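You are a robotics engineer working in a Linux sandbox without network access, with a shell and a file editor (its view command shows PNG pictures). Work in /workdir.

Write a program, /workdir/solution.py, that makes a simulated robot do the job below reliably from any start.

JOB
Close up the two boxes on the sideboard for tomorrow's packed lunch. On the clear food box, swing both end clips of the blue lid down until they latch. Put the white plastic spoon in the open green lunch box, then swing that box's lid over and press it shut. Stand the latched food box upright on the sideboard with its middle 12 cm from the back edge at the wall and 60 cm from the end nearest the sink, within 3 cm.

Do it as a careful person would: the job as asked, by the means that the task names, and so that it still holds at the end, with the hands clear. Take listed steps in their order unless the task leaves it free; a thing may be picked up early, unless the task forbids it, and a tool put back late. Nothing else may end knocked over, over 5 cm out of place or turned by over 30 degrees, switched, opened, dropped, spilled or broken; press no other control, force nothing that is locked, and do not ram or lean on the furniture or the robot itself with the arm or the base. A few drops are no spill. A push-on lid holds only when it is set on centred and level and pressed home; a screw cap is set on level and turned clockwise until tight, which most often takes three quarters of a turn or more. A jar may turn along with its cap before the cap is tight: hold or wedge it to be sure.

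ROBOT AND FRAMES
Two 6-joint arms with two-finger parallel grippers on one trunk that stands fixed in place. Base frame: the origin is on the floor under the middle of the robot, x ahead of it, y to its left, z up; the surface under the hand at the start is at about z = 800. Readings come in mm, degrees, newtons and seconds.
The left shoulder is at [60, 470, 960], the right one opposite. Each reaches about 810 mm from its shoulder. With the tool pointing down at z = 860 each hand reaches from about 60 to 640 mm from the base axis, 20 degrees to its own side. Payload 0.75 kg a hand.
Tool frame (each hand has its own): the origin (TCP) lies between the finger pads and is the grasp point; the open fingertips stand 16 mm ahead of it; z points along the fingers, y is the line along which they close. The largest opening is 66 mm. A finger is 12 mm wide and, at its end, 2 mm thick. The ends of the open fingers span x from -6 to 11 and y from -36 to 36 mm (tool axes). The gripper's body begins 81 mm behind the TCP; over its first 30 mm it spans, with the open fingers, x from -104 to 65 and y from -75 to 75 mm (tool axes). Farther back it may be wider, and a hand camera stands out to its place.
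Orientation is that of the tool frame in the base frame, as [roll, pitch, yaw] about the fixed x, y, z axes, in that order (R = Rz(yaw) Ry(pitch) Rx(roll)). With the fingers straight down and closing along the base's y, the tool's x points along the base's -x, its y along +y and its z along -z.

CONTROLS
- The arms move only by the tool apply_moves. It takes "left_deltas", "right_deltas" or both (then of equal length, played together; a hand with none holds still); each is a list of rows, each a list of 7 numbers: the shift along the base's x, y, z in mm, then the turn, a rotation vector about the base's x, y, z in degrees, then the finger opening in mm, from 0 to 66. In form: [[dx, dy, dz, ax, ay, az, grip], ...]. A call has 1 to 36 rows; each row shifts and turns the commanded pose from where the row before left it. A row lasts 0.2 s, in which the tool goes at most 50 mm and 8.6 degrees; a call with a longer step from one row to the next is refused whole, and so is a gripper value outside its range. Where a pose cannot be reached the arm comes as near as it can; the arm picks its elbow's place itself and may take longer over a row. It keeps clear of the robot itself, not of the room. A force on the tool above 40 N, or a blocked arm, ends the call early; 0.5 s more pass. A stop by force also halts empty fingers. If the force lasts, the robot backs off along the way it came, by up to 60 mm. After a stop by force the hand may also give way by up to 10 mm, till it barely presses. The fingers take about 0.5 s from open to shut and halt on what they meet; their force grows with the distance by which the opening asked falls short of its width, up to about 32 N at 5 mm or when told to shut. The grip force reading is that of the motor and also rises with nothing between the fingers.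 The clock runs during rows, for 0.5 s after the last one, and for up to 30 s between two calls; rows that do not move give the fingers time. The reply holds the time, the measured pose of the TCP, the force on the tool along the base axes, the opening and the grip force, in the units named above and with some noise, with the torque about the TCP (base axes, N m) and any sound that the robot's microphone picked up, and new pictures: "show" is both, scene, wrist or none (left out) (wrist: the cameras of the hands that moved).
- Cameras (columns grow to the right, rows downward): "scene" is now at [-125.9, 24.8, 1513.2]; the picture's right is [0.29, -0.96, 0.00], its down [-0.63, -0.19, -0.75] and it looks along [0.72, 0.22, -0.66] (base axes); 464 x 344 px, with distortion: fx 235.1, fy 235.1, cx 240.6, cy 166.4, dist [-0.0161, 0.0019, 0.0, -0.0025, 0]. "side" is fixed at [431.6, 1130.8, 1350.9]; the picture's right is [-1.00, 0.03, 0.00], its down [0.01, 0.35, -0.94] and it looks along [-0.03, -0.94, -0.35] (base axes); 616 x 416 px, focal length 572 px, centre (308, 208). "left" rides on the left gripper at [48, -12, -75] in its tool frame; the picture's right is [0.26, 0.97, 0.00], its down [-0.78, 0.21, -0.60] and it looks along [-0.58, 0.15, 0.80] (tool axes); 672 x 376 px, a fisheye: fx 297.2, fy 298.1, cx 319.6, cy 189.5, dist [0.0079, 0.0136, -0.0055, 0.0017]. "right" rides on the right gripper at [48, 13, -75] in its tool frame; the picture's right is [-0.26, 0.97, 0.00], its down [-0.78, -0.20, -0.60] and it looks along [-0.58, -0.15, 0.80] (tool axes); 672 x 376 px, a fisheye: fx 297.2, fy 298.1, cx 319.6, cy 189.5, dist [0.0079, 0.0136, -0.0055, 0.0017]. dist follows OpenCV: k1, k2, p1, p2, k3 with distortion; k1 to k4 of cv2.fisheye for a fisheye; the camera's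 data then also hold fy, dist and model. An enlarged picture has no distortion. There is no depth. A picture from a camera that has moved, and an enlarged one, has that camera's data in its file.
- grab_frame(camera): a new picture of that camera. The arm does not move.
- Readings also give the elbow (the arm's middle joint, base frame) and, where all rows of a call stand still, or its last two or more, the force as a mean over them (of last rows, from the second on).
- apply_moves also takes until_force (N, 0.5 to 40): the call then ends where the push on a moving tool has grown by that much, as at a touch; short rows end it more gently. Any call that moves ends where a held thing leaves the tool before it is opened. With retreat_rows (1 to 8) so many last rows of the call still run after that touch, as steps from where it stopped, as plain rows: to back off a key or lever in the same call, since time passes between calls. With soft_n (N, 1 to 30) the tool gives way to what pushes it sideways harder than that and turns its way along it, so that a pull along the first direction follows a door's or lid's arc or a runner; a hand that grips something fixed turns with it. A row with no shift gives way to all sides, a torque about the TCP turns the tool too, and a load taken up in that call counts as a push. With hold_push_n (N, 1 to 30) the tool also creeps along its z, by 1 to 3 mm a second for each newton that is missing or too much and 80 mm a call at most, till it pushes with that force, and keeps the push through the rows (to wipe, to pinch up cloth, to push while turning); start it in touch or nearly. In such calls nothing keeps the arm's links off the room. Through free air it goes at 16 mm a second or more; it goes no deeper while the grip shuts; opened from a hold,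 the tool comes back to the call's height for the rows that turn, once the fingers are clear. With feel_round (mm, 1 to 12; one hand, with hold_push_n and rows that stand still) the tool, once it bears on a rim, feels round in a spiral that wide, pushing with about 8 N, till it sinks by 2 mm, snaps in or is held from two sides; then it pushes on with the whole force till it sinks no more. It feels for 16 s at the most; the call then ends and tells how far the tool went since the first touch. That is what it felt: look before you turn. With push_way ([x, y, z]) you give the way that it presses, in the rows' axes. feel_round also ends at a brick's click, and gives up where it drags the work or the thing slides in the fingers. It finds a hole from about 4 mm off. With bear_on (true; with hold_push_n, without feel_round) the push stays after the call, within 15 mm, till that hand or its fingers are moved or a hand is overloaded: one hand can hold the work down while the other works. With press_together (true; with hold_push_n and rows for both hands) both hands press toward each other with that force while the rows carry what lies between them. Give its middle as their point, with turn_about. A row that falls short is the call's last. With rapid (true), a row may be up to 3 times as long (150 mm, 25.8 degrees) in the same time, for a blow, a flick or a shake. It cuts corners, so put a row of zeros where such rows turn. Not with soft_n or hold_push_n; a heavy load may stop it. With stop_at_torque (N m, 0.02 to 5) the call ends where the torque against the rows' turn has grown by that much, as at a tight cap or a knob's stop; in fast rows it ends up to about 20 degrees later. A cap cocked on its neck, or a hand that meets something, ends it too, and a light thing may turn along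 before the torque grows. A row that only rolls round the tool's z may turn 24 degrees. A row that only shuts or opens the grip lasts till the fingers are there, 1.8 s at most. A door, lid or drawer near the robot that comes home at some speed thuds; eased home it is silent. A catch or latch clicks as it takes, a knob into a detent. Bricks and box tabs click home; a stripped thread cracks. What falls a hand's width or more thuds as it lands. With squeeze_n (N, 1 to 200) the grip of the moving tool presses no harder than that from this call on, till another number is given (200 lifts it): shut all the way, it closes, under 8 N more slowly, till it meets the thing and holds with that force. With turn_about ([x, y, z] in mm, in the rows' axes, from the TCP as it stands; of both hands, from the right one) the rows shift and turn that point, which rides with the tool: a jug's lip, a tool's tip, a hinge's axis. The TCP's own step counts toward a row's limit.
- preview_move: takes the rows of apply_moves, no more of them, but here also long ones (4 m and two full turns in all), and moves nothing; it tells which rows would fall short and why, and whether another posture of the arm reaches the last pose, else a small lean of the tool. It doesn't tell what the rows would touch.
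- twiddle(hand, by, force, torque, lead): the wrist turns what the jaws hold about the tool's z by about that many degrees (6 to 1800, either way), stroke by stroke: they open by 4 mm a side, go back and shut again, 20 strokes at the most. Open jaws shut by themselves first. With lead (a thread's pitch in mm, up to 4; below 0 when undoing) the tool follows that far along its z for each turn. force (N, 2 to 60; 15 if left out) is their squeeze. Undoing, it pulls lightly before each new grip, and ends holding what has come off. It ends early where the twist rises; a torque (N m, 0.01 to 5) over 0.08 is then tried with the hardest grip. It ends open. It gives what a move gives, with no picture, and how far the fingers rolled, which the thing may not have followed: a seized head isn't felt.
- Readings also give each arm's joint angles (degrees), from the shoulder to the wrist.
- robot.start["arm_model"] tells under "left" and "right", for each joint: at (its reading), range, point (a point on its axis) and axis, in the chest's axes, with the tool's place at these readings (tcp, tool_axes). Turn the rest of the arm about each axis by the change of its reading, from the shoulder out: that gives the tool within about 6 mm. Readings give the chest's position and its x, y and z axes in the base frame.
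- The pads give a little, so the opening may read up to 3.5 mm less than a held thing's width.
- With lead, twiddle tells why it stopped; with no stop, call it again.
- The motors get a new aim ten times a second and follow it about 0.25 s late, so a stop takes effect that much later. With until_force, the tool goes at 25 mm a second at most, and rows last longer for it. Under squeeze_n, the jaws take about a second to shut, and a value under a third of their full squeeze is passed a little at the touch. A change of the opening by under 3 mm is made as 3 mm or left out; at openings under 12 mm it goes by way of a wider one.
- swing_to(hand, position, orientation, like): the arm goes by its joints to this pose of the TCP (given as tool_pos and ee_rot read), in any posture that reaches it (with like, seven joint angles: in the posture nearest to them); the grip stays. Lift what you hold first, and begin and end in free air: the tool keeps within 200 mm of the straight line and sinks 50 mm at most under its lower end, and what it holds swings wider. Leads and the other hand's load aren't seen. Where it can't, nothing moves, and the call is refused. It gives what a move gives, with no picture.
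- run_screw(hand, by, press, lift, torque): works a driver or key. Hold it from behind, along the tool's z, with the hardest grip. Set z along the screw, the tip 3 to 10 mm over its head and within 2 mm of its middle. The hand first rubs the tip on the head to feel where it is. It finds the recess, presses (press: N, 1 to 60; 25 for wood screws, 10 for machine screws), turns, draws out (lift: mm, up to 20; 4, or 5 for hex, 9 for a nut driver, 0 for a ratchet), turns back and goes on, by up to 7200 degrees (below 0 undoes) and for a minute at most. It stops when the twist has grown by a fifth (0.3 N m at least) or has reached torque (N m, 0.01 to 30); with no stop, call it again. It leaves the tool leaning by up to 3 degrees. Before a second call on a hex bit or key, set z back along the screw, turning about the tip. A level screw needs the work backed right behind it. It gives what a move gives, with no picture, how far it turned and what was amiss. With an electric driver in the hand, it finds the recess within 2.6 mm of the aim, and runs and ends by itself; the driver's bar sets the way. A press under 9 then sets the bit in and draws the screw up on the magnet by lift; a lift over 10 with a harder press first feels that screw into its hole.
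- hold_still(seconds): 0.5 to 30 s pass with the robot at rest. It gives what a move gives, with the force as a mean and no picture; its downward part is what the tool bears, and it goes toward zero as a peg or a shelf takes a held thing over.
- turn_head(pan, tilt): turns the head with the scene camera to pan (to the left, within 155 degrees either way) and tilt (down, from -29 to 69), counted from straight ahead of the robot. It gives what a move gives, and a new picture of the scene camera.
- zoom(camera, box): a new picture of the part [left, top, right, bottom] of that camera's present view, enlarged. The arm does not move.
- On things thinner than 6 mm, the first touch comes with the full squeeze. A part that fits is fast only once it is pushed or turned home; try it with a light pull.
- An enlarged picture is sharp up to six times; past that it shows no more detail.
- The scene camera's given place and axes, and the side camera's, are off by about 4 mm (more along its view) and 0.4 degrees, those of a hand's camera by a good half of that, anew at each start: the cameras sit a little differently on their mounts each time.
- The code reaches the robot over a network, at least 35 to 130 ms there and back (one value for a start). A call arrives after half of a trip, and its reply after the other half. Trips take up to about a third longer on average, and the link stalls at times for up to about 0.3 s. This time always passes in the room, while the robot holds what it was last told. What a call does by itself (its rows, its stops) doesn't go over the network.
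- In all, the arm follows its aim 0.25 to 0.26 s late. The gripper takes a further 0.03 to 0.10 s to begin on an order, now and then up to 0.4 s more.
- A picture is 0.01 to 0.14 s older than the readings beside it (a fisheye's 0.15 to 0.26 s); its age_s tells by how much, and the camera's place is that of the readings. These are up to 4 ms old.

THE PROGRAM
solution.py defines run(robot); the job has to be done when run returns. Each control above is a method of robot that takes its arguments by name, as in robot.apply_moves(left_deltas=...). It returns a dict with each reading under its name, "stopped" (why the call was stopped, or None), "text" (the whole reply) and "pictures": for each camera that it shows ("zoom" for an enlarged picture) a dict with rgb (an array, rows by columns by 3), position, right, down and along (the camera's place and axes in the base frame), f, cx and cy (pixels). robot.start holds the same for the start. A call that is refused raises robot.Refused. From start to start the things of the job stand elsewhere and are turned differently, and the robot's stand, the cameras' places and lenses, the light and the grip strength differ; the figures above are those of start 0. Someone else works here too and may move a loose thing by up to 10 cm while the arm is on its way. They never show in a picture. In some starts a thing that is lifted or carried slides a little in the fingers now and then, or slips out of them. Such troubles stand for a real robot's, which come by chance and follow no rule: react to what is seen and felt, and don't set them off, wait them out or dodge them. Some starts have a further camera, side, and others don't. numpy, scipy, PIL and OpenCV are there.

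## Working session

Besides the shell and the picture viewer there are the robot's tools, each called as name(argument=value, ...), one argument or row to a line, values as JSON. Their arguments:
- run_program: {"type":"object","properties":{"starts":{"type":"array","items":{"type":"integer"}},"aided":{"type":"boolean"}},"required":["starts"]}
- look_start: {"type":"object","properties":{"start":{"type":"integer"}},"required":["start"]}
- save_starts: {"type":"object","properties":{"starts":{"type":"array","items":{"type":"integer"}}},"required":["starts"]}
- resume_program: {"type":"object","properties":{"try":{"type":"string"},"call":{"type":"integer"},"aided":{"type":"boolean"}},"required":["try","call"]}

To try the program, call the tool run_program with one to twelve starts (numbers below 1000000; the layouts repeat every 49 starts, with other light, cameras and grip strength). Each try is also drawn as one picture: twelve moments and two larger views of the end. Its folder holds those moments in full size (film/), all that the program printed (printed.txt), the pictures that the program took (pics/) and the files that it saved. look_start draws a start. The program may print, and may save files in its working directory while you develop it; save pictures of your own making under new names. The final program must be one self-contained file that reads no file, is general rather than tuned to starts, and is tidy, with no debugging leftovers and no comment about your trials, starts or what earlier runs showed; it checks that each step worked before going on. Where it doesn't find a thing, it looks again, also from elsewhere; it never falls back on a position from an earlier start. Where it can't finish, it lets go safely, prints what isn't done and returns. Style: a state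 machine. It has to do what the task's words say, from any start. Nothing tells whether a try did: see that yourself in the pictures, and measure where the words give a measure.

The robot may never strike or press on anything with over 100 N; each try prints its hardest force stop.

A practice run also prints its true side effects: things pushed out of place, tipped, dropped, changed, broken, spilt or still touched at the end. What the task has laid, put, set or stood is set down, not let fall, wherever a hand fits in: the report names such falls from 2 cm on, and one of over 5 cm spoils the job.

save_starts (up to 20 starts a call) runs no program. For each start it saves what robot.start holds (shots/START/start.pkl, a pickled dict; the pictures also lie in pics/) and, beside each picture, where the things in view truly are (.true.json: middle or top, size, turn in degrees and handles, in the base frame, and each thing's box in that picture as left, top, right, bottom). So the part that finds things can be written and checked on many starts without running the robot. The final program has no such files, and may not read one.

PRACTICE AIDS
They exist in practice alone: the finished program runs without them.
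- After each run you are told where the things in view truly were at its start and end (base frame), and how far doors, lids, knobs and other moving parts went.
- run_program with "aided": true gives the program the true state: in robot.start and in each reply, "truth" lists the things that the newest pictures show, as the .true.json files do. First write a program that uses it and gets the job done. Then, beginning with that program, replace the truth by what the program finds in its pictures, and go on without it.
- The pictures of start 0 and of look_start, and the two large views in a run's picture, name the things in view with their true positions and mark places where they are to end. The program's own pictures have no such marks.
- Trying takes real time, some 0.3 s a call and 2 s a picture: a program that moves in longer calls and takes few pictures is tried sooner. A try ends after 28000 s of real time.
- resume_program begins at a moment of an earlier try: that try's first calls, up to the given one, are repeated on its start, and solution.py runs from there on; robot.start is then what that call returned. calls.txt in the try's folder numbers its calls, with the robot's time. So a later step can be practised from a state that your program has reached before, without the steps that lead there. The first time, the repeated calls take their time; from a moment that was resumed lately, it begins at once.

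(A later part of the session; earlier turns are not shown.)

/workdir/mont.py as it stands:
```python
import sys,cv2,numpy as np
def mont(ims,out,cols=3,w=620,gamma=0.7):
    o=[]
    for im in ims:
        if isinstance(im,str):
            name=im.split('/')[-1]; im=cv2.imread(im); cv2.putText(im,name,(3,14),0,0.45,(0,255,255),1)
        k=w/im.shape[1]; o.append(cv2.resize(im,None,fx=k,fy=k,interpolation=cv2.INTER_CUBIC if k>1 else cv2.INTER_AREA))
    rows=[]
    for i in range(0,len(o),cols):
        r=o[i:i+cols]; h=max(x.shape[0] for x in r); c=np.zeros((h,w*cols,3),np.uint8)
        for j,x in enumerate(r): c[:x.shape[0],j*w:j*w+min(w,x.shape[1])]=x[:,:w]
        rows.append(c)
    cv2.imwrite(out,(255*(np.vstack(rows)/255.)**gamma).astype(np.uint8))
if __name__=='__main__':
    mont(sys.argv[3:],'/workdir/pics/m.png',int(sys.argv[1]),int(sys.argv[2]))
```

run_program(
  starts=[49,50,53,56,57,59,62,74,75,78,85,88],
  aided=true,
)

```text
start 49: the program ran to its end; ended at 3 s after 6 calls; force stops 0; side effects: none; picture: runs/011_start49/film.png
truly, at the start (base frame, mm): left food box clip middle [450.0, -167.0, 863.0], turned to 100.0 degrees (shut 0.0, open 100.0); right food box clip middle [450.0, 27.0, 863.0], turned to 100.0 degrees (shut 0.0, open 100.0); plastic spoon middle [382.0, 255.0, 806.0], turned -20.0 degrees; lunch box middle [555.0, 191.0, 821.0], turned -87.0 degrees; lunch box lid middle [667.0, 197.0, 910.0], turned to 105.0 degrees (shut 0.0, open 105.0); food box middle [450.0, -70.0, 830.0], turned 90.0 degrees; lid middle [450.0, -70.0, 859.0], turned 90.0 degrees; fragrant rice box middle [598.0, -310.0, 885.0], turned -90.0 degrees
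truly, at the end (base frame, mm): left food box clip middle [450.0, -167.0, 863.0], turned to 100.0 degrees (shut 0.0, open 100.0); right food box clip middle [450.0, 27.0, 863.0], turned to 100.0 degrees (shut 0.0, open 100.0); plastic spoon middle [382.0, 255.0, 806.0], turned -20.0 degrees; lunch box middle [555.0, 191.0, 821.0], turned -87.0 degrees; lunch box lid middle [667.0, 197.0, 910.0], turned to 105.0 degrees (shut 0.0, open 105.0); food box middle [450.0, -70.0, 830.0], turned 90.0 degrees; lid middle [450.0, -70.0, 859.0], turned 90.0 degrees; fragrant rice box middle [598.0, -310.0, 885.0], turned -90.0 degrees
truly, parts that move: left food box clip turns from 0 (shut) to 100 (open) degrees: 100 at the start, 100 to 100 on the way, 100 at the end; right food box clip turns from 0 (shut) to 100 (open) degrees: 100 at the start, 100 to 100 on the way, 100 at the end; lunch box lid turns from 0 (shut) to 105 (open) degrees: 105 at the start, 105 to 105 on the way, 105 at the end

start 50: the program ran to its end; ended at 6 s after 6 calls; force stops 0; side effects: none; picture: runs/011_start50/film.png
truly, at the start (base frame, mm): left food box clip middle [550.0, -267.0, 863.0], turned to 100.0 degrees (shut 0.0, open 100.0); right food box clip middle [550.0, -73.0, 863.0], turned to 100.0 degrees (shut 0.0, open 100.0); plastic spoon middle [419.0, 143.0, 806.0], turned 118.0 degrees; lunch box middle [609.0, 147.0, 821.0], turned -102.0 degrees; lunch box lid middle [718.0, 124.0, 910.0], turned to 105.0 degrees (shut 0.0, open 105.0); food box middle [550.0, -170.0, 830.0], turned 90.0 degrees; lid middle [550.0, -170.0, 859.0], turned 90.0 degrees
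truly, at the end (base frame, mm): left food box clip middle [550.0, -267.0, 863.0], turned to 100.0 degrees (shut 0.0, open 100.0); right food box clip middle [550.0, -73.0, 863.0], turned to 100.0 degrees (shut 0.0, open 100.0); plastic spoon middle [419.0, 143.0, 806.0], turned 118.0 degrees; lunch box middle [609.0, 147.0, 821.0], turned -102.0 degrees; lunch box lid middle [718.0, 124.0, 910.0], turned to 105.0 degrees (shut 0.0, open 105.0); food box middle [550.0, -170.0, 830.0], turned 90.0 degrees; kettle switch middle [401.0, 853.0, 948.0], turned to 0.0 degrees (shut 0.0, open 14.0)
truly, parts that move: left food box clip turns from 0 (shut) to 100 (open) degrees: 100 at the start, 100 to 100 on the way, 100 at the end; right food box clip turns from 0 (shut) to 100 (open) degrees: 100 at the start, 100 to 100 on the way, 100 at the end; lunch box lid turns from 0 (shut) to 105 (open) degrees: 105 at the start, 105 to 105 on the way, 105 at the end; kettle switch turns from 0 (shut) to 14 (open) degrees: 0 at the start, 0 to 0 on the way, 0 at the end

start 53: the program ran to its end; ended at 5 s after 6 calls; force stops 0; side effects: none; picture: runs/011_start53/film.png
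truly, at the start (base frame, mm): left food box clip middle [550.0, -267.0, 863.0], turned to 100.0 degrees (shut 0.0, open 100.0); right food box clip middle [550.0, -73.0, 863.0], turned to 100.0 degrees (shut 0.0, open 100.0); plastic spoon middle [440.0, 218.0, 806.0], turned 20.0 degrees; lunch box middle [664.0, 181.0, 821.0], turned -20.0 degrees; lunch box lid middle [701.0, 286.0, 910.0], turned to 105.0 degrees (shut 0.0, open 105.0); food box middle [550.0, -170.0, 830.0], turned 90.0 degrees; napkin middle [549.0, -771.0, 801.0], its own corners [[397.0, -631.0, 801.0], [409.0, -912.0, 802.0], [692.0, -906.0, 801.0], [681.0, -624.0, 801.0]], 100% lying open
truly, at the end (base frame, mm): left food box clip middle [550.0, -267.0, 863.0], turned to 100.0 degrees (shut 0.0, open 100.0); right food box clip middle [550.0, -73.0, 863.0], turned to 100.0 degrees (shut 0.0, open 100.0); plastic spoon middle [440.0, 218.0, 806.0], turned 20.0 degrees; lunch box middle [664.0, 181.0, 821.0], turned -20.0 degrees; lunch box lid middle [701.0, 286.0, 910.0], turned to 105.0 degrees (shut 0.0, open 105.0); food box middle [550.0, -170.0, 830.0], turned 90.0 degrees; kettle switch middle [401.0, 853.0, 948.0], turned to 0.0 degrees (shut 0.0, open 14.0)
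truly, parts that move: left food box clip turns from 0 (shut) to 100 (open) degrees: 100 at the start, 100 to 100 on the way, 100 at the end; right food box clip turns from 0 (shut) to 100 (open) degrees: 100 at the start, 100 to 100 on the way, 100 at the end; lunch box lid turns from 0 (shut) to 105 (open) degrees: 105 at the start, 105 to 105 on the way, 105 at the end; kettle switch turns from 0 (shut) to 14 (open) degrees: 0 at the start, 0 to 0 on the way, 0 at the end

start 56: the program ran to its end; ended at 3 s after 6 calls; force stops 0; side effects: none; picture: runs/011_start56/film.png
truly, at the start (base frame, mm): left food box clip middle [450.0, -167.0, 863.0], turned to 100.0 degrees (shut 0.0, open 100.0); right food box clip middle [450.0, 28.0, 863.0], turned to 100.0 degrees (shut 0.0, open 100.0); plastic spoon middle [368.0, 388.0, 806.0], turned -2.0 degrees; lunch box middle [559.0, 163.0, 821.0], turned -179.0 degrees; lunch box lid middle [562.0, 51.0, 910.0], turned to 105.0 degrees (shut 0.0, open 105.0); food box middle [450.0, -70.0, 830.0], turned 90.0 degrees; sideboard top top [488.0, -150.0, 800.0], turned -90.0 degrees; lid middle [450.0, -70.0, 859.0], turned 90.0 degrees; fragrant rice box middle [598.0, -310.0, 885.0], turned -90.0 degrees
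truly, at the end (base frame, mm): left food box clip middle [450.0, -167.0, 863.0], turned to 100.0 degrees (shut 0.0, open 100.0); right food box clip middle [450.0, 28.0, 863.0], turned to 100.0 degrees (shut 0.0, open 100.0); plastic spoon middle [368.0, 388.0, 806.0], turned -2.0 degrees; lunch box middle [559.0, 163.0, 821.0], turned -179.0 degrees; lunch box lid middle [562.0, 51.0, 910.0], turned to 105.0 degrees (shut 0.0, open 105.0); food box middle [450.0, -70.0, 830.0], turned 90.0 degrees; sideboard top top [488.0, -150.0, 800.0], turned -90.0 degrees; lid middle [450.0, -70.0, 859.0], turned 90.0 degrees; fragrant rice box middle [598.0, -310.0, 885.0], turned -90.0 degrees
truly, parts that move: left food box clip turns from 0 (shut) to 100 (open) degrees: 100 at the start, 100 to 100 on the way, 100 at the end; right food box clip turns from 0 (shut) to 100 (open) degrees: 100 at the start, 100 to 100 on the way, 100 at the end; lunch box lid turns from 0 (shut) to 105 (open) degrees: 105 at the start, 105 to 105 on the way, 105 at the end

start 57: the program ran to its end; ended at 6 s after 6 calls; force stops 0; side effects: none; picture: runs/011_start57/film.png
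truly, at the start (base frame, mm): left food box clip middle [500.0, -267.0, 863.0], turned to 100.0 degrees (shut 0.0, open 100.0); right food box clip middle [500.0, -72.0, 863.0], turned to 100.0 degrees (shut 0.0, open 100.0); plastic spoon middle [379.0, 213.0, 806.0], turned 48.0 degrees; lunch box middle [540.0, 110.0, 821.0], turned 90.0 degrees; lunch box lid middle [428.0, 110.0, 910.0], turned to 105.0 degrees (shut 0.0, open 105.0); food box middle [500.0, -170.0, 830.0], turned 90.0 degrees; lid middle [500.0, -170.0, 859.0], turned 90.0 degrees
truly, at the end (base frame, mm): left food box clip middle [500.0, -267.0, 863.0], turned to 100.0 degrees (shut 0.0, open 100.0); right food box clip middle [500.0, -72.0, 863.0], turned to 100.0 degrees (shut 0.0, open 100.0); plastic spoon middle [379.0, 213.0, 806.0], turned 48.0 degrees; lunch box middle [540.0, 110.0, 821.0], turned 90.0 degrees; lunch box lid middle [428.0, 110.0, 910.0], turned to 105.0 degrees (shut 0.0, open 105.0); food box middle [500.0, -170.0, 830.0], turned 90.0 degrees; kettle switch middle [351.0, 853.0, 948.0], turned to 0.0 degrees (shut 0.0, open 14.0); lid middle [648.0, -550.0, 907.0], turned -95.0 degrees; fragrant rice box middle [648.0, -410.0, 885.0], turned -90.0 degrees; lid middle [500.0, -170.0, 859.0], turned 90.0 degrees; tea tin middle [648.0, -550.0, 856.0], turned -95.0 degrees; kettle middle [448.0, 877.0, 1024.0], turned -90.0 degrees; napkin middle [500.0, -771.0, 801.0], its own corners [[347.0, -631.0, 801.0], [359.0, -912.0, 802.0], [643.0, -905.0, 801.0], [631.0, -624.0, 801.0]], 100% lying open
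truly, parts that move: left food box clip turns from 0 (shut) to 100 (open) degrees: 100 at the start, 100 to 100 on the way, 100 at the end; right food box clip turns from 0 (shut) to 100 (open) degrees: 100 at the start, 100 to 100 on the way, 100 at the end; lunch box lid turns from 0 (shut) to 105 (open) degrees: 105 at the start, 105 to 105 on the way, 105 at the end; kettle switch turns from 0 (shut) to 14 (open) degrees: 0 at the start, 0 to 0 on the way, 0 at the end

start 59: the program ran to its end; ended at 3 s after 6 calls; force stops 0; side effects: wall cupboard door1 is still touched; picture: runs/011_start59/film.png
truly, at the start (base frame, mm): left food box clip middle [450.0, -267.0, 863.0], turned to 100.0 degrees (shut 0.0, open 100.0); right food box clip middle [450.0, -73.0, 863.0], turned to 100.0 degrees (shut 0.0, open 100.0); plastic spoon middle [434.0, 212.0, 806.0], turned 18.0 degrees; lunch box middle [566.0, 37.0, 821.0], turned 5.0 degrees; lunch box lid middle [557.0, 148.0, 910.0], turned to 105.0 degrees (shut 0.0, open 105.0); food box middle [450.0, -170.0, 830.0], turned 90.0 degrees; sideboard top top [488.0, -250.0, 800.0], turned -90.0 degrees; lid middle [450.0, -170.0, 859.0], turned 90.0 degrees; fragrant rice box middle [598.0, -410.0, 885.0], turned -90.0 degrees
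truly, at the end (base frame, mm): left food box clip middle [450.0, -267.0, 863.0], turned to 100.0 degrees (shut 0.0, open 100.0); right food box clip middle [450.0, -73.0, 863.0], turned to 100.0 degrees (shut 0.0, open 100.0); plastic spoon middle [434.0, 212.0, 806.0], turned 18.0 degrees; lunch box middle [566.0, 37.0, 821.0], turned 5.0 degrees; lunch box lid middle [557.0, 148.0, 910.0], turned to 105.0 degrees (shut 0.0, open 105.0); food box middle [450.0, -170.0, 830.0], turned 90.0 degrees; sideboard top top [488.0, -250.0, 800.0], turned -90.0 degrees; lid middle [450.0, -170.0, 859.0], turned 90.0 degrees; fragrant rice box middle [598.0, -410.0, 885.0], turned -90.0 degrees
truly, parts that move: left food box clip turns from 0 (shut) to 100 (open) degrees: 100 at the start, 100 to 100 on the way, 100 at the end; right food box clip turns from 0 (shut) to 100 (open) degrees: 100 at the start, 100 to 100 on the way, 100 at the end; lunch box lid turns from 0 (shut) to 105 (open) degrees: 105 at the start, 105 to 105 on the way, 105 at the end

start 62: the program ran to its end; ended at 6 s after 6 calls; force stops 0; side effects: none; picture: runs/011_start62/film.png
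truly, at the start (base frame, mm): left food box clip middle [550.0, -267.0, 863.0], turned to 100.0 degrees (shut 0.0, open 100.0); right food box clip middle [550.0, -72.0, 863.0], turned to 100.0 degrees (shut 0.0, open 100.0); plastic spoon middle [455.0, 92.0, 806.0], turned 118.0 degrees; lunch box middle [654.0, 73.0, 821.0], turned 152.0 degrees; lunch box lid middle [601.0, -25.0, 910.0], turned to 105.0 degrees (shut 0.0, open 105.0); food box middle [550.0, -170.0, 830.0], turned 90.0 degrees; sideboard top top [588.0, -250.0, 800.0], turned -90.0 degrees; lid middle [550.0, -170.0, 859.0], turned 90.0 degrees
truly, at the end (base frame, mm): left food box clip middle [550.0, -267.0, 863.0], turned to 100.0 degrees (shut 0.0, open 100.0); right food box clip middle [550.0, -72.0, 863.0], turned to 100.0 degrees (shut 0.0, open 100.0); plastic spoon middle [455.0, 92.0, 806.0], turned 118.0 degrees; lunch box middle [654.0, 73.0, 821.0], turned 152.0 degrees; lunch box lid middle [601.0, -25.0, 910.0], turned to 105.0 degrees (shut 0.0, open 105.0); food box middle [550.0, -170.0, 830.0], turned 90.0 degrees; sideboard top top [588.0, -250.0, 800.0], turned -90.0 degrees; kettle switch middle [401.0, 853.0, 948.0], turned to 0.0 degrees (shut 0.0, open 14.0)
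truly, parts that move: left food box clip turns from 0 (shut) to 100 (open) degrees: 100 at the start, 100 to 100 on the way, 100 at the end; right food box clip turns from 0 (shut) to 100 (open) degrees: 100 at the start, 100 to 100 on the way, 100 at the end; lunch box lid turns from 0 (shut) to 105 (open) degrees: 105 at the start, 105 to 105 on the way, 105 at the end; kettle switch turns from 0 (shut) to 14 (open) degrees: 0 at the start, 0 to 0 on the way, 0 at the end

start 74: the program ran to its end; ended at 6 s after 6 calls; force stops 0; side effects: none; picture: runs/011_start74/film.png
truly, at the start (base frame, mm): left food box clip middle [550.0, -267.0, 863.0], turned to 100.0 degrees (shut 0.0, open 100.0); right food box clip middle [550.0, -73.0, 863.0], turned to 100.0 degrees (shut 0.0, open 100.0); plastic spoon middle [415.0, 82.0, 806.0], turned -96.0 degrees; lunch box middle [614.0, 158.0, 821.0], turned 64.0 degrees; lunch box lid middle [513.0, 206.0, 910.0], turned to 105.0 degrees (shut 0.0, open 105.0); food box middle [550.0, -170.0, 830.0], turned 90.0 degrees; lid middle [550.0, -170.0, 859.0], turned 90.0 degrees
truly, at the end (base frame, mm): left food box clip middle [550.0, -267.0, 863.0], turned to 100.0 degrees (shut 0.0, open 100.0); right food box clip middle [550.0, -73.0, 863.0], turned to 100.0 degrees (shut 0.0, open 100.0); plastic spoon middle [415.0, 82.0, 806.0], turned -96.0 degrees; lunch box middle [614.0, 158.0, 821.0], turned 64.0 degrees; lunch box lid middle [513.0, 206.0, 910.0], turned to 105.0 degrees (shut 0.0, open 105.0); food box middle [550.0, -170.0, 830.0], turned 90.0 degrees; kettle switch middle [401.0, 853.0, 948.0], turned to 0.0 degrees (shut 0.0, open 14.0)
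truly, parts that move: left food box clip turns from 0 (shut) to 100 (open) degrees: 100 at the start, 100 to 100 on the way, 100 at the end; right food box clip turns from 0 (shut) to 100 (open) degrees: 100 at the start, 100 to 100 on the way, 100 at the end; lunch box lid turns from 0 (shut) to 105 (open) degrees: 105 at the start, 105 to 105 on the way, 105 at the end; kettle switch turns from 0 (shut) to 14 (open) degrees: 0 at the start, 0 to 0 on the way, 0 at the end

start 75: the program ran to its end; ended at 6 s after 6 calls; force stops 0; side effects: none; picture: runs/011_start75/film.png
truly, at the start (base frame, mm): left food box clip middle [500.0, -317.0, 863.0], turned to 100.0 degrees (shut 0.0, open 100.0); right food box clip middle [500.0, -123.0, 863.0], turned to 100.0 degrees (shut 0.0, open 100.0); plastic spoon middle [389.0, 227.0, 806.0], turned 54.0 degrees; lunch box middle [582.0, 18.0, 821.0], turned -31.0 degrees; lunch box lid middle [639.0, 114.0, 910.0], turned to 105.0 degrees (shut 0.0, open 105.0); food box middle [500.0, -220.0, 830.0], turned 90.0 degrees; lid middle [500.0, -220.0, 859.0], turned 90.0 degrees; fragrant rice box middle [648.0, -460.0, 885.0], turned -90.0 degrees
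truly, at the end (base frame, mm): left food box clip middle [500.0, -317.0, 863.0], turned to 100.0 degrees (shut 0.0, open 100.0); right food box clip middle [500.0, -123.0, 863.0], turned to 100.0 degrees (shut 0.0, open 100.0); plastic spoon middle [389.0, 227.0, 806.0], turned 54.0 degrees; lunch box middle [582.0, 18.0, 821.0], turned -31.0 degrees; lunch box lid middle [639.0, 114.0, 910.0], turned to 105.0 degrees (shut 0.0, open 105.0); food box middle [500.0, -220.0, 830.0], turned 90.0 degrees; kettle switch middle [351.0, 803.0, 948.0], turned to 0.0 degrees (shut 0.0, open 14.0); lid middle [500.0, -220.0, 859.0], turned 90.0 degrees; kettle middle [448.0, 827.0, 1024.0], turned -90.0 degrees; fragrant rice box middle [648.0, -460.0, 885.0], turned -90.0 degrees; lid middle [648.0, -600.0, 907.0], turned -95.0 degrees; kettle lid middle [449.0, 855.0, 1125.0], turned to -0.0 degrees (shut 0.0, open 82.0); kettle base middle [448.0, 858.0, 921.0], turned -90.0 degrees; tea tin middle [648.0, -600.0, 856.0], turned -95.0 degrees
truly, parts that move: left food box clip turns from 0 (shut) to 100 (open) degrees: 100 at the start, 100 to 100 on the way, 100 at the end; right food box clip turns from 0 (shut) to 100 (open) degrees: 100 at the start, 100 to 100 on the way, 100 at the end; lunch box lid turns from 0 (shut) to 105 (open) degrees: 105 at the start, 105 to 105 on the way, 105 at the end; kettle switch turns from 0 (shut) to 14 (open) degrees: 0 at the start, 0 to 0 on the way, 0 at the end; kettle lid turns from 0 (shut) to 82 (open) degrees: -0 at the start, -0 to -0 on the way, -0 at the end

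start 78: the program ran to its end; ended at 6 s after 6 calls; force stops 0; side effects: none; picture: runs/011_start78/film.png
truly, at the start (base frame, mm): left food box clip middle [500.0, -267.0, 863.0], turned to 100.0 degrees (shut 0.0, open 100.0); right food box clip middle [500.0, -73.0, 863.0], turned to 100.0 degrees (shut 0.0, open 100.0); plastic spoon middle [428.0, 16.0, 806.0], turned -121.0 degrees; lunch box middle [607.0, 131.0, 821.0], turned 88.0 degrees; lunch box lid middle [495.0, 135.0, 910.0], turned to 105.0 degrees (shut 0.0, open 105.0); food box middle [500.0, -170.0, 830.0], turned 90.0 degrees; sideboard top top [538.0, -250.0, 800.0], turned -90.0 degrees; lid middle [500.0, -170.0, 859.0], turned 90.0 degrees
truly, at the end (base frame, mm): left food box clip middle [500.0, -267.0, 863.0], turned to 100.0 degrees (shut 0.0, open 100.0); right food box clip middle [500.0, -73.0, 863.0], turned to 100.0 degrees (shut 0.0, open 100.0); plastic spoon middle [428.0, 16.0, 806.0], turned -121.0 degrees; lunch box middle [607.0, 131.0, 821.0], turned 88.0 degrees; lunch box lid middle [495.0, 135.0, 910.0], turned to 105.0 degrees (shut 0.0, open 105.0); food box middle [500.0, -170.0, 830.0], turned 90.0 degrees; sideboard top top [538.0, -250.0, 800.0], turned -90.0 degrees; kettle switch middle [351.0, 853.0, 948.0], turned to 0.0 degrees (shut 0.0, open 14.0); lid middle [648.0, -550.0, 907.0], turned -95.0 degrees; fragrant rice box middle [648.0, -410.0, 885.0], turned -90.0 degrees; lid middle [500.0, -170.0, 859.0], turned 90.0 degrees; tea tin middle [648.0, -550.0, 856.0], turned -95.0 degrees; napkin middle [499.0, -771.0, 801.0], its own corners [[347.0, -631.0, 801.0], [359.0, -912.0, 802.0], [642.0, -906.0, 801.0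], [631.0, -624.0, 801.0]], 100% lying open; kettle middle [448.0, 877.0, 1024.0], turned -90.0 degrees
truly, parts that move: left food box clip turns from 0 (shut) to 100 (open) degrees: 100 at the start, 100 to 100 on the way, 100 at the end; right food box clip turns from 0 (shut) to 100 (open) degrees: 100 at the start, 100 to 100 on the way, 100 at the end; lunch box lid turns from 0 (shut) to 105 (open) degrees: 105 at the start, 105 to 105 on the way, 105 at the end; kettle switch turns from 0 (shut) to 14 (open) degrees: 0 at the start, 0 to 0 on the way, 0 at the end

start 85: the program ran to its end; ended at 6 s after 6 calls; force stops 0; side effects: none; picture: runs/011_start85/film.png
truly, at the start (base frame, mm): left food box clip middle [450.0, -267.0, 863.0], turned to 100.0 degrees (shut 0.0, open 100.0); right food box clip middle [450.0, -73.0, 863.0], turned to 100.0 degrees (shut 0.0, open 100.0); plastic spoon middle [400.0, 54.0, 806.0], turned -118.0 degrees; lunch box middle [578.0, 148.0, 821.0], turned 178.0 degrees; lunch box lid middle [575.0, 36.0, 910.0], turned to 105.0 degrees (shut 0.0, open 105.0); food box middle [450.0, -170.0, 830.0], turned 90.0 degrees; sideboard top top [488.0, -250.0, 800.0], turned -90.0 degrees; napkin middle [449.0, -771.0, 801.0], its own corners [[297.0, -631.0, 801.0], [309.0, -912.0, 802.0], [592.0, -906.0, 801.0], [581.0, -624.0, 801.0]], 100% lying open; lid middle [598.0, -550.0, 907.0], turned -95.0 degrees; lid middle [450.0, -170.0, 859.0], turned 90.0 degrees; dial middle [640.0, -670.0, 848.0], turned to 0.0 degrees (shut 0.0, open 355.0); tea tin middle [598.0, -550.0, 856.0], turned -95.0 degrees; kitchen timer middle [640.0, -670.0, 817.0], turned 90.0 degrees
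truly, at the end (base frame, mm): left food box clip middle [450.0, -267.0, 863.0], turned to 100.0 degrees (shut 0.0, open 100.0); right food box clip middle [450.0, -73.0, 863.0], turned to 100.0 degrees (shut 0.0, open 100.0); plastic spoon middle [400.0, 54.0, 806.0], turned -118.0 degrees; lunch box middle [578.0, 148.0, 821.0], turned 178.0 degrees; lunch box lid middle [575.0, 36.0, 910.0], turned to 105.0 degrees (shut 0.0, open 105.0); food box middle [450.0, -170.0, 830.0], turned 90.0 degrees; lid middle [598.0, -550.0, 907.0], turned -95.0 degrees; fragrant rice box middle [598.0, -410.0, 885.0], turned -90.0 degrees; kettle switch middle [301.0, 853.0, 948.0], turned to 0.0 degrees (shut 0.0, open 14.0); tea tin middle [598.0, -550.0, 856.0], turned -95.0 degrees; lid middle [450.0, -170.0, 859.0], turned 90.0 degrees; cereal bowl middle [600.0, 370.0, 834.0], turned 90.0 degrees; napkin middle [449.0, -771.0, 801.0], its own corners [[297.0, -631.0, 801.0], [309.0, -912.0, 802.0], [592.0, -906.0, 801.0], [581.0, -624.0, 801.0]], 100% lying open; kettle middle [398.0, 877.0, 1024.0], turned -90.0 degrees
truly, parts that move: left food box clip turns from 0 (shut) to 100 (open) degrees: 100 at the start, 100 to 100 on the way, 100 at the end; right food box clip turns from 0 (shut) to 100 (open) degrees: 100 at the start, 100 to 100 on the way, 100 at the end; lunch box lid turns from 0 (shut) to 105 (open) degrees: 105 at the start, 105 to 105 on the way, 105 at the end; dial turns from 0 (shut) to 355 (open) degrees: 0 at the start, 0 to 0 on the way, 0 at the end; kettle switch turns from 0 (shut) to 14 (open) degrees: 0 at the start, 0 to 0 on the way, 0 at the end

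start 88: the program ran to its end; ended at 6 s after 6 calls; force stops 0; side effects: none; picture: runs/011_start88/film.png
truly, at the start (base frame, mm): left food box clip middle [500.0, -217.0, 863.0], turned to 100.0 degrees (shut 0.0, open 100.0); right food box clip middle [500.0, -23.0, 863.0], turned to 100.0 degrees (shut 0.0, open 100.0); plastic spoon middle [403.0, 272.0, 806.0], turned 20.0 degrees; lunch box middle [600.0, 136.0, 821.0], turned 179.0 degrees; lunch box lid middle [599.0, 24.0, 910.0], turned to 105.0 degrees (shut 0.0, open 105.0); food box middle [500.0, -120.0, 830.0], turned 90.0 degrees; lid middle [500.0, -120.0, 859.0], turned 90.0 degrees; fragrant rice box middle [648.0, -360.0, 885.0], turned -90.0 degrees
truly, at the end (base frame, mm): left food box clip middle [500.0, -217.0, 863.0], turned to 100.0 degrees (shut 0.0, open 100.0); right food box clip middle [500.0, -23.0, 863.0], turned to 100.0 degrees (shut 0.0, open 100.0); plastic spoon middle [403.0, 272.0, 806.0], turned 20.0 degrees; lunch box middle [600.0, 136.0, 821.0], turned 179.0 degrees; lunch box lid middle [599.0, 24.0, 910.0], turned to 105.0 degrees (shut 0.0, open 105.0); food box middle [500.0, -120.0, 830.0], turned 90.0 degrees; lid middle [648.0, -500.0, 907.0], turned -95.0 degrees; napkin middle [499.0, -721.0, 801.0], its own corners [[347.0, -581.0, 801.0], [359.0, -862.0, 802.0], [642.0, -856.0, 801.0], [631.0, -574.0, 801.0]], 100% lying open; tea tin middle [648.0, -500.0, 856.0], turned -95.0 degrees; fragrant rice box middle [648.0, -360.0, 885.0], turned -90.0 degrees; kettle switch middle [351.0, 903.0, 948.0], turned to 0.0 degrees (shut 0.0, open 14.0); cereal bowl middle [650.0, 420.0, 834.0], turned 90.0 degrees
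truly, parts that move: left food box clip turns from 0 (shut) to 100 (open) degrees: 100 at the start, 100 to 100 on the way, 100 at the end; right food box clip turns from 0 (shut) to 100 (open) degrees: 100 at the start, 100 to 100 on the way, 100 at the end; lunch box lid turns from 0 (shut) to 105 (open) degrees: 105 at the start, 105 to 105 on the way, 105 at the end; kettle switch turns from 0 (shut) to 14 (open) degrees: 0 at the start, 0 to 0 on the way, 0 at the end
```

```bash
cd /workdir; cat runs/011_start59/out.txt | cut -c1-250; python3 mont.py 2 700 runs/011_start59/pics/000_scene.png runs/011_start59/pics/002_scene.png runs/011_start59/pics/000_side.png $(ls runs/011_start59/film/* | tail -1)
```

```text
#1 t1 l19 [290,116,1086] F[-9,14,-10] g66 r19 [321,-185,1079] F[-8,-8,-8] g66 | F[450,-170,830] y90 t0 L[566,37,821] y5 t0 S[434,212,806] y18 t0 c100.0 c100.0 LL105.0
   ! the right forearm leant on something, up to 19 N
   ! stopped in row 3 (right hand): the arm was blocked; the commanded pose is now the measured one
#2 turn_head {'pan': 7, 'tilt': 45}
#3 zoom {'camera': 'scene', 'box': [114, 132, 254, 236]}
#4 zoom {'camera': 'scene', 'box': [268, 159, 351, 221]}
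#5 zoom {'camera': 'scene', 'box': [186, 106, 320, 205]}
#6 zoom {'camera': 'scene', 'box': [166, 161, 243, 219]}
```

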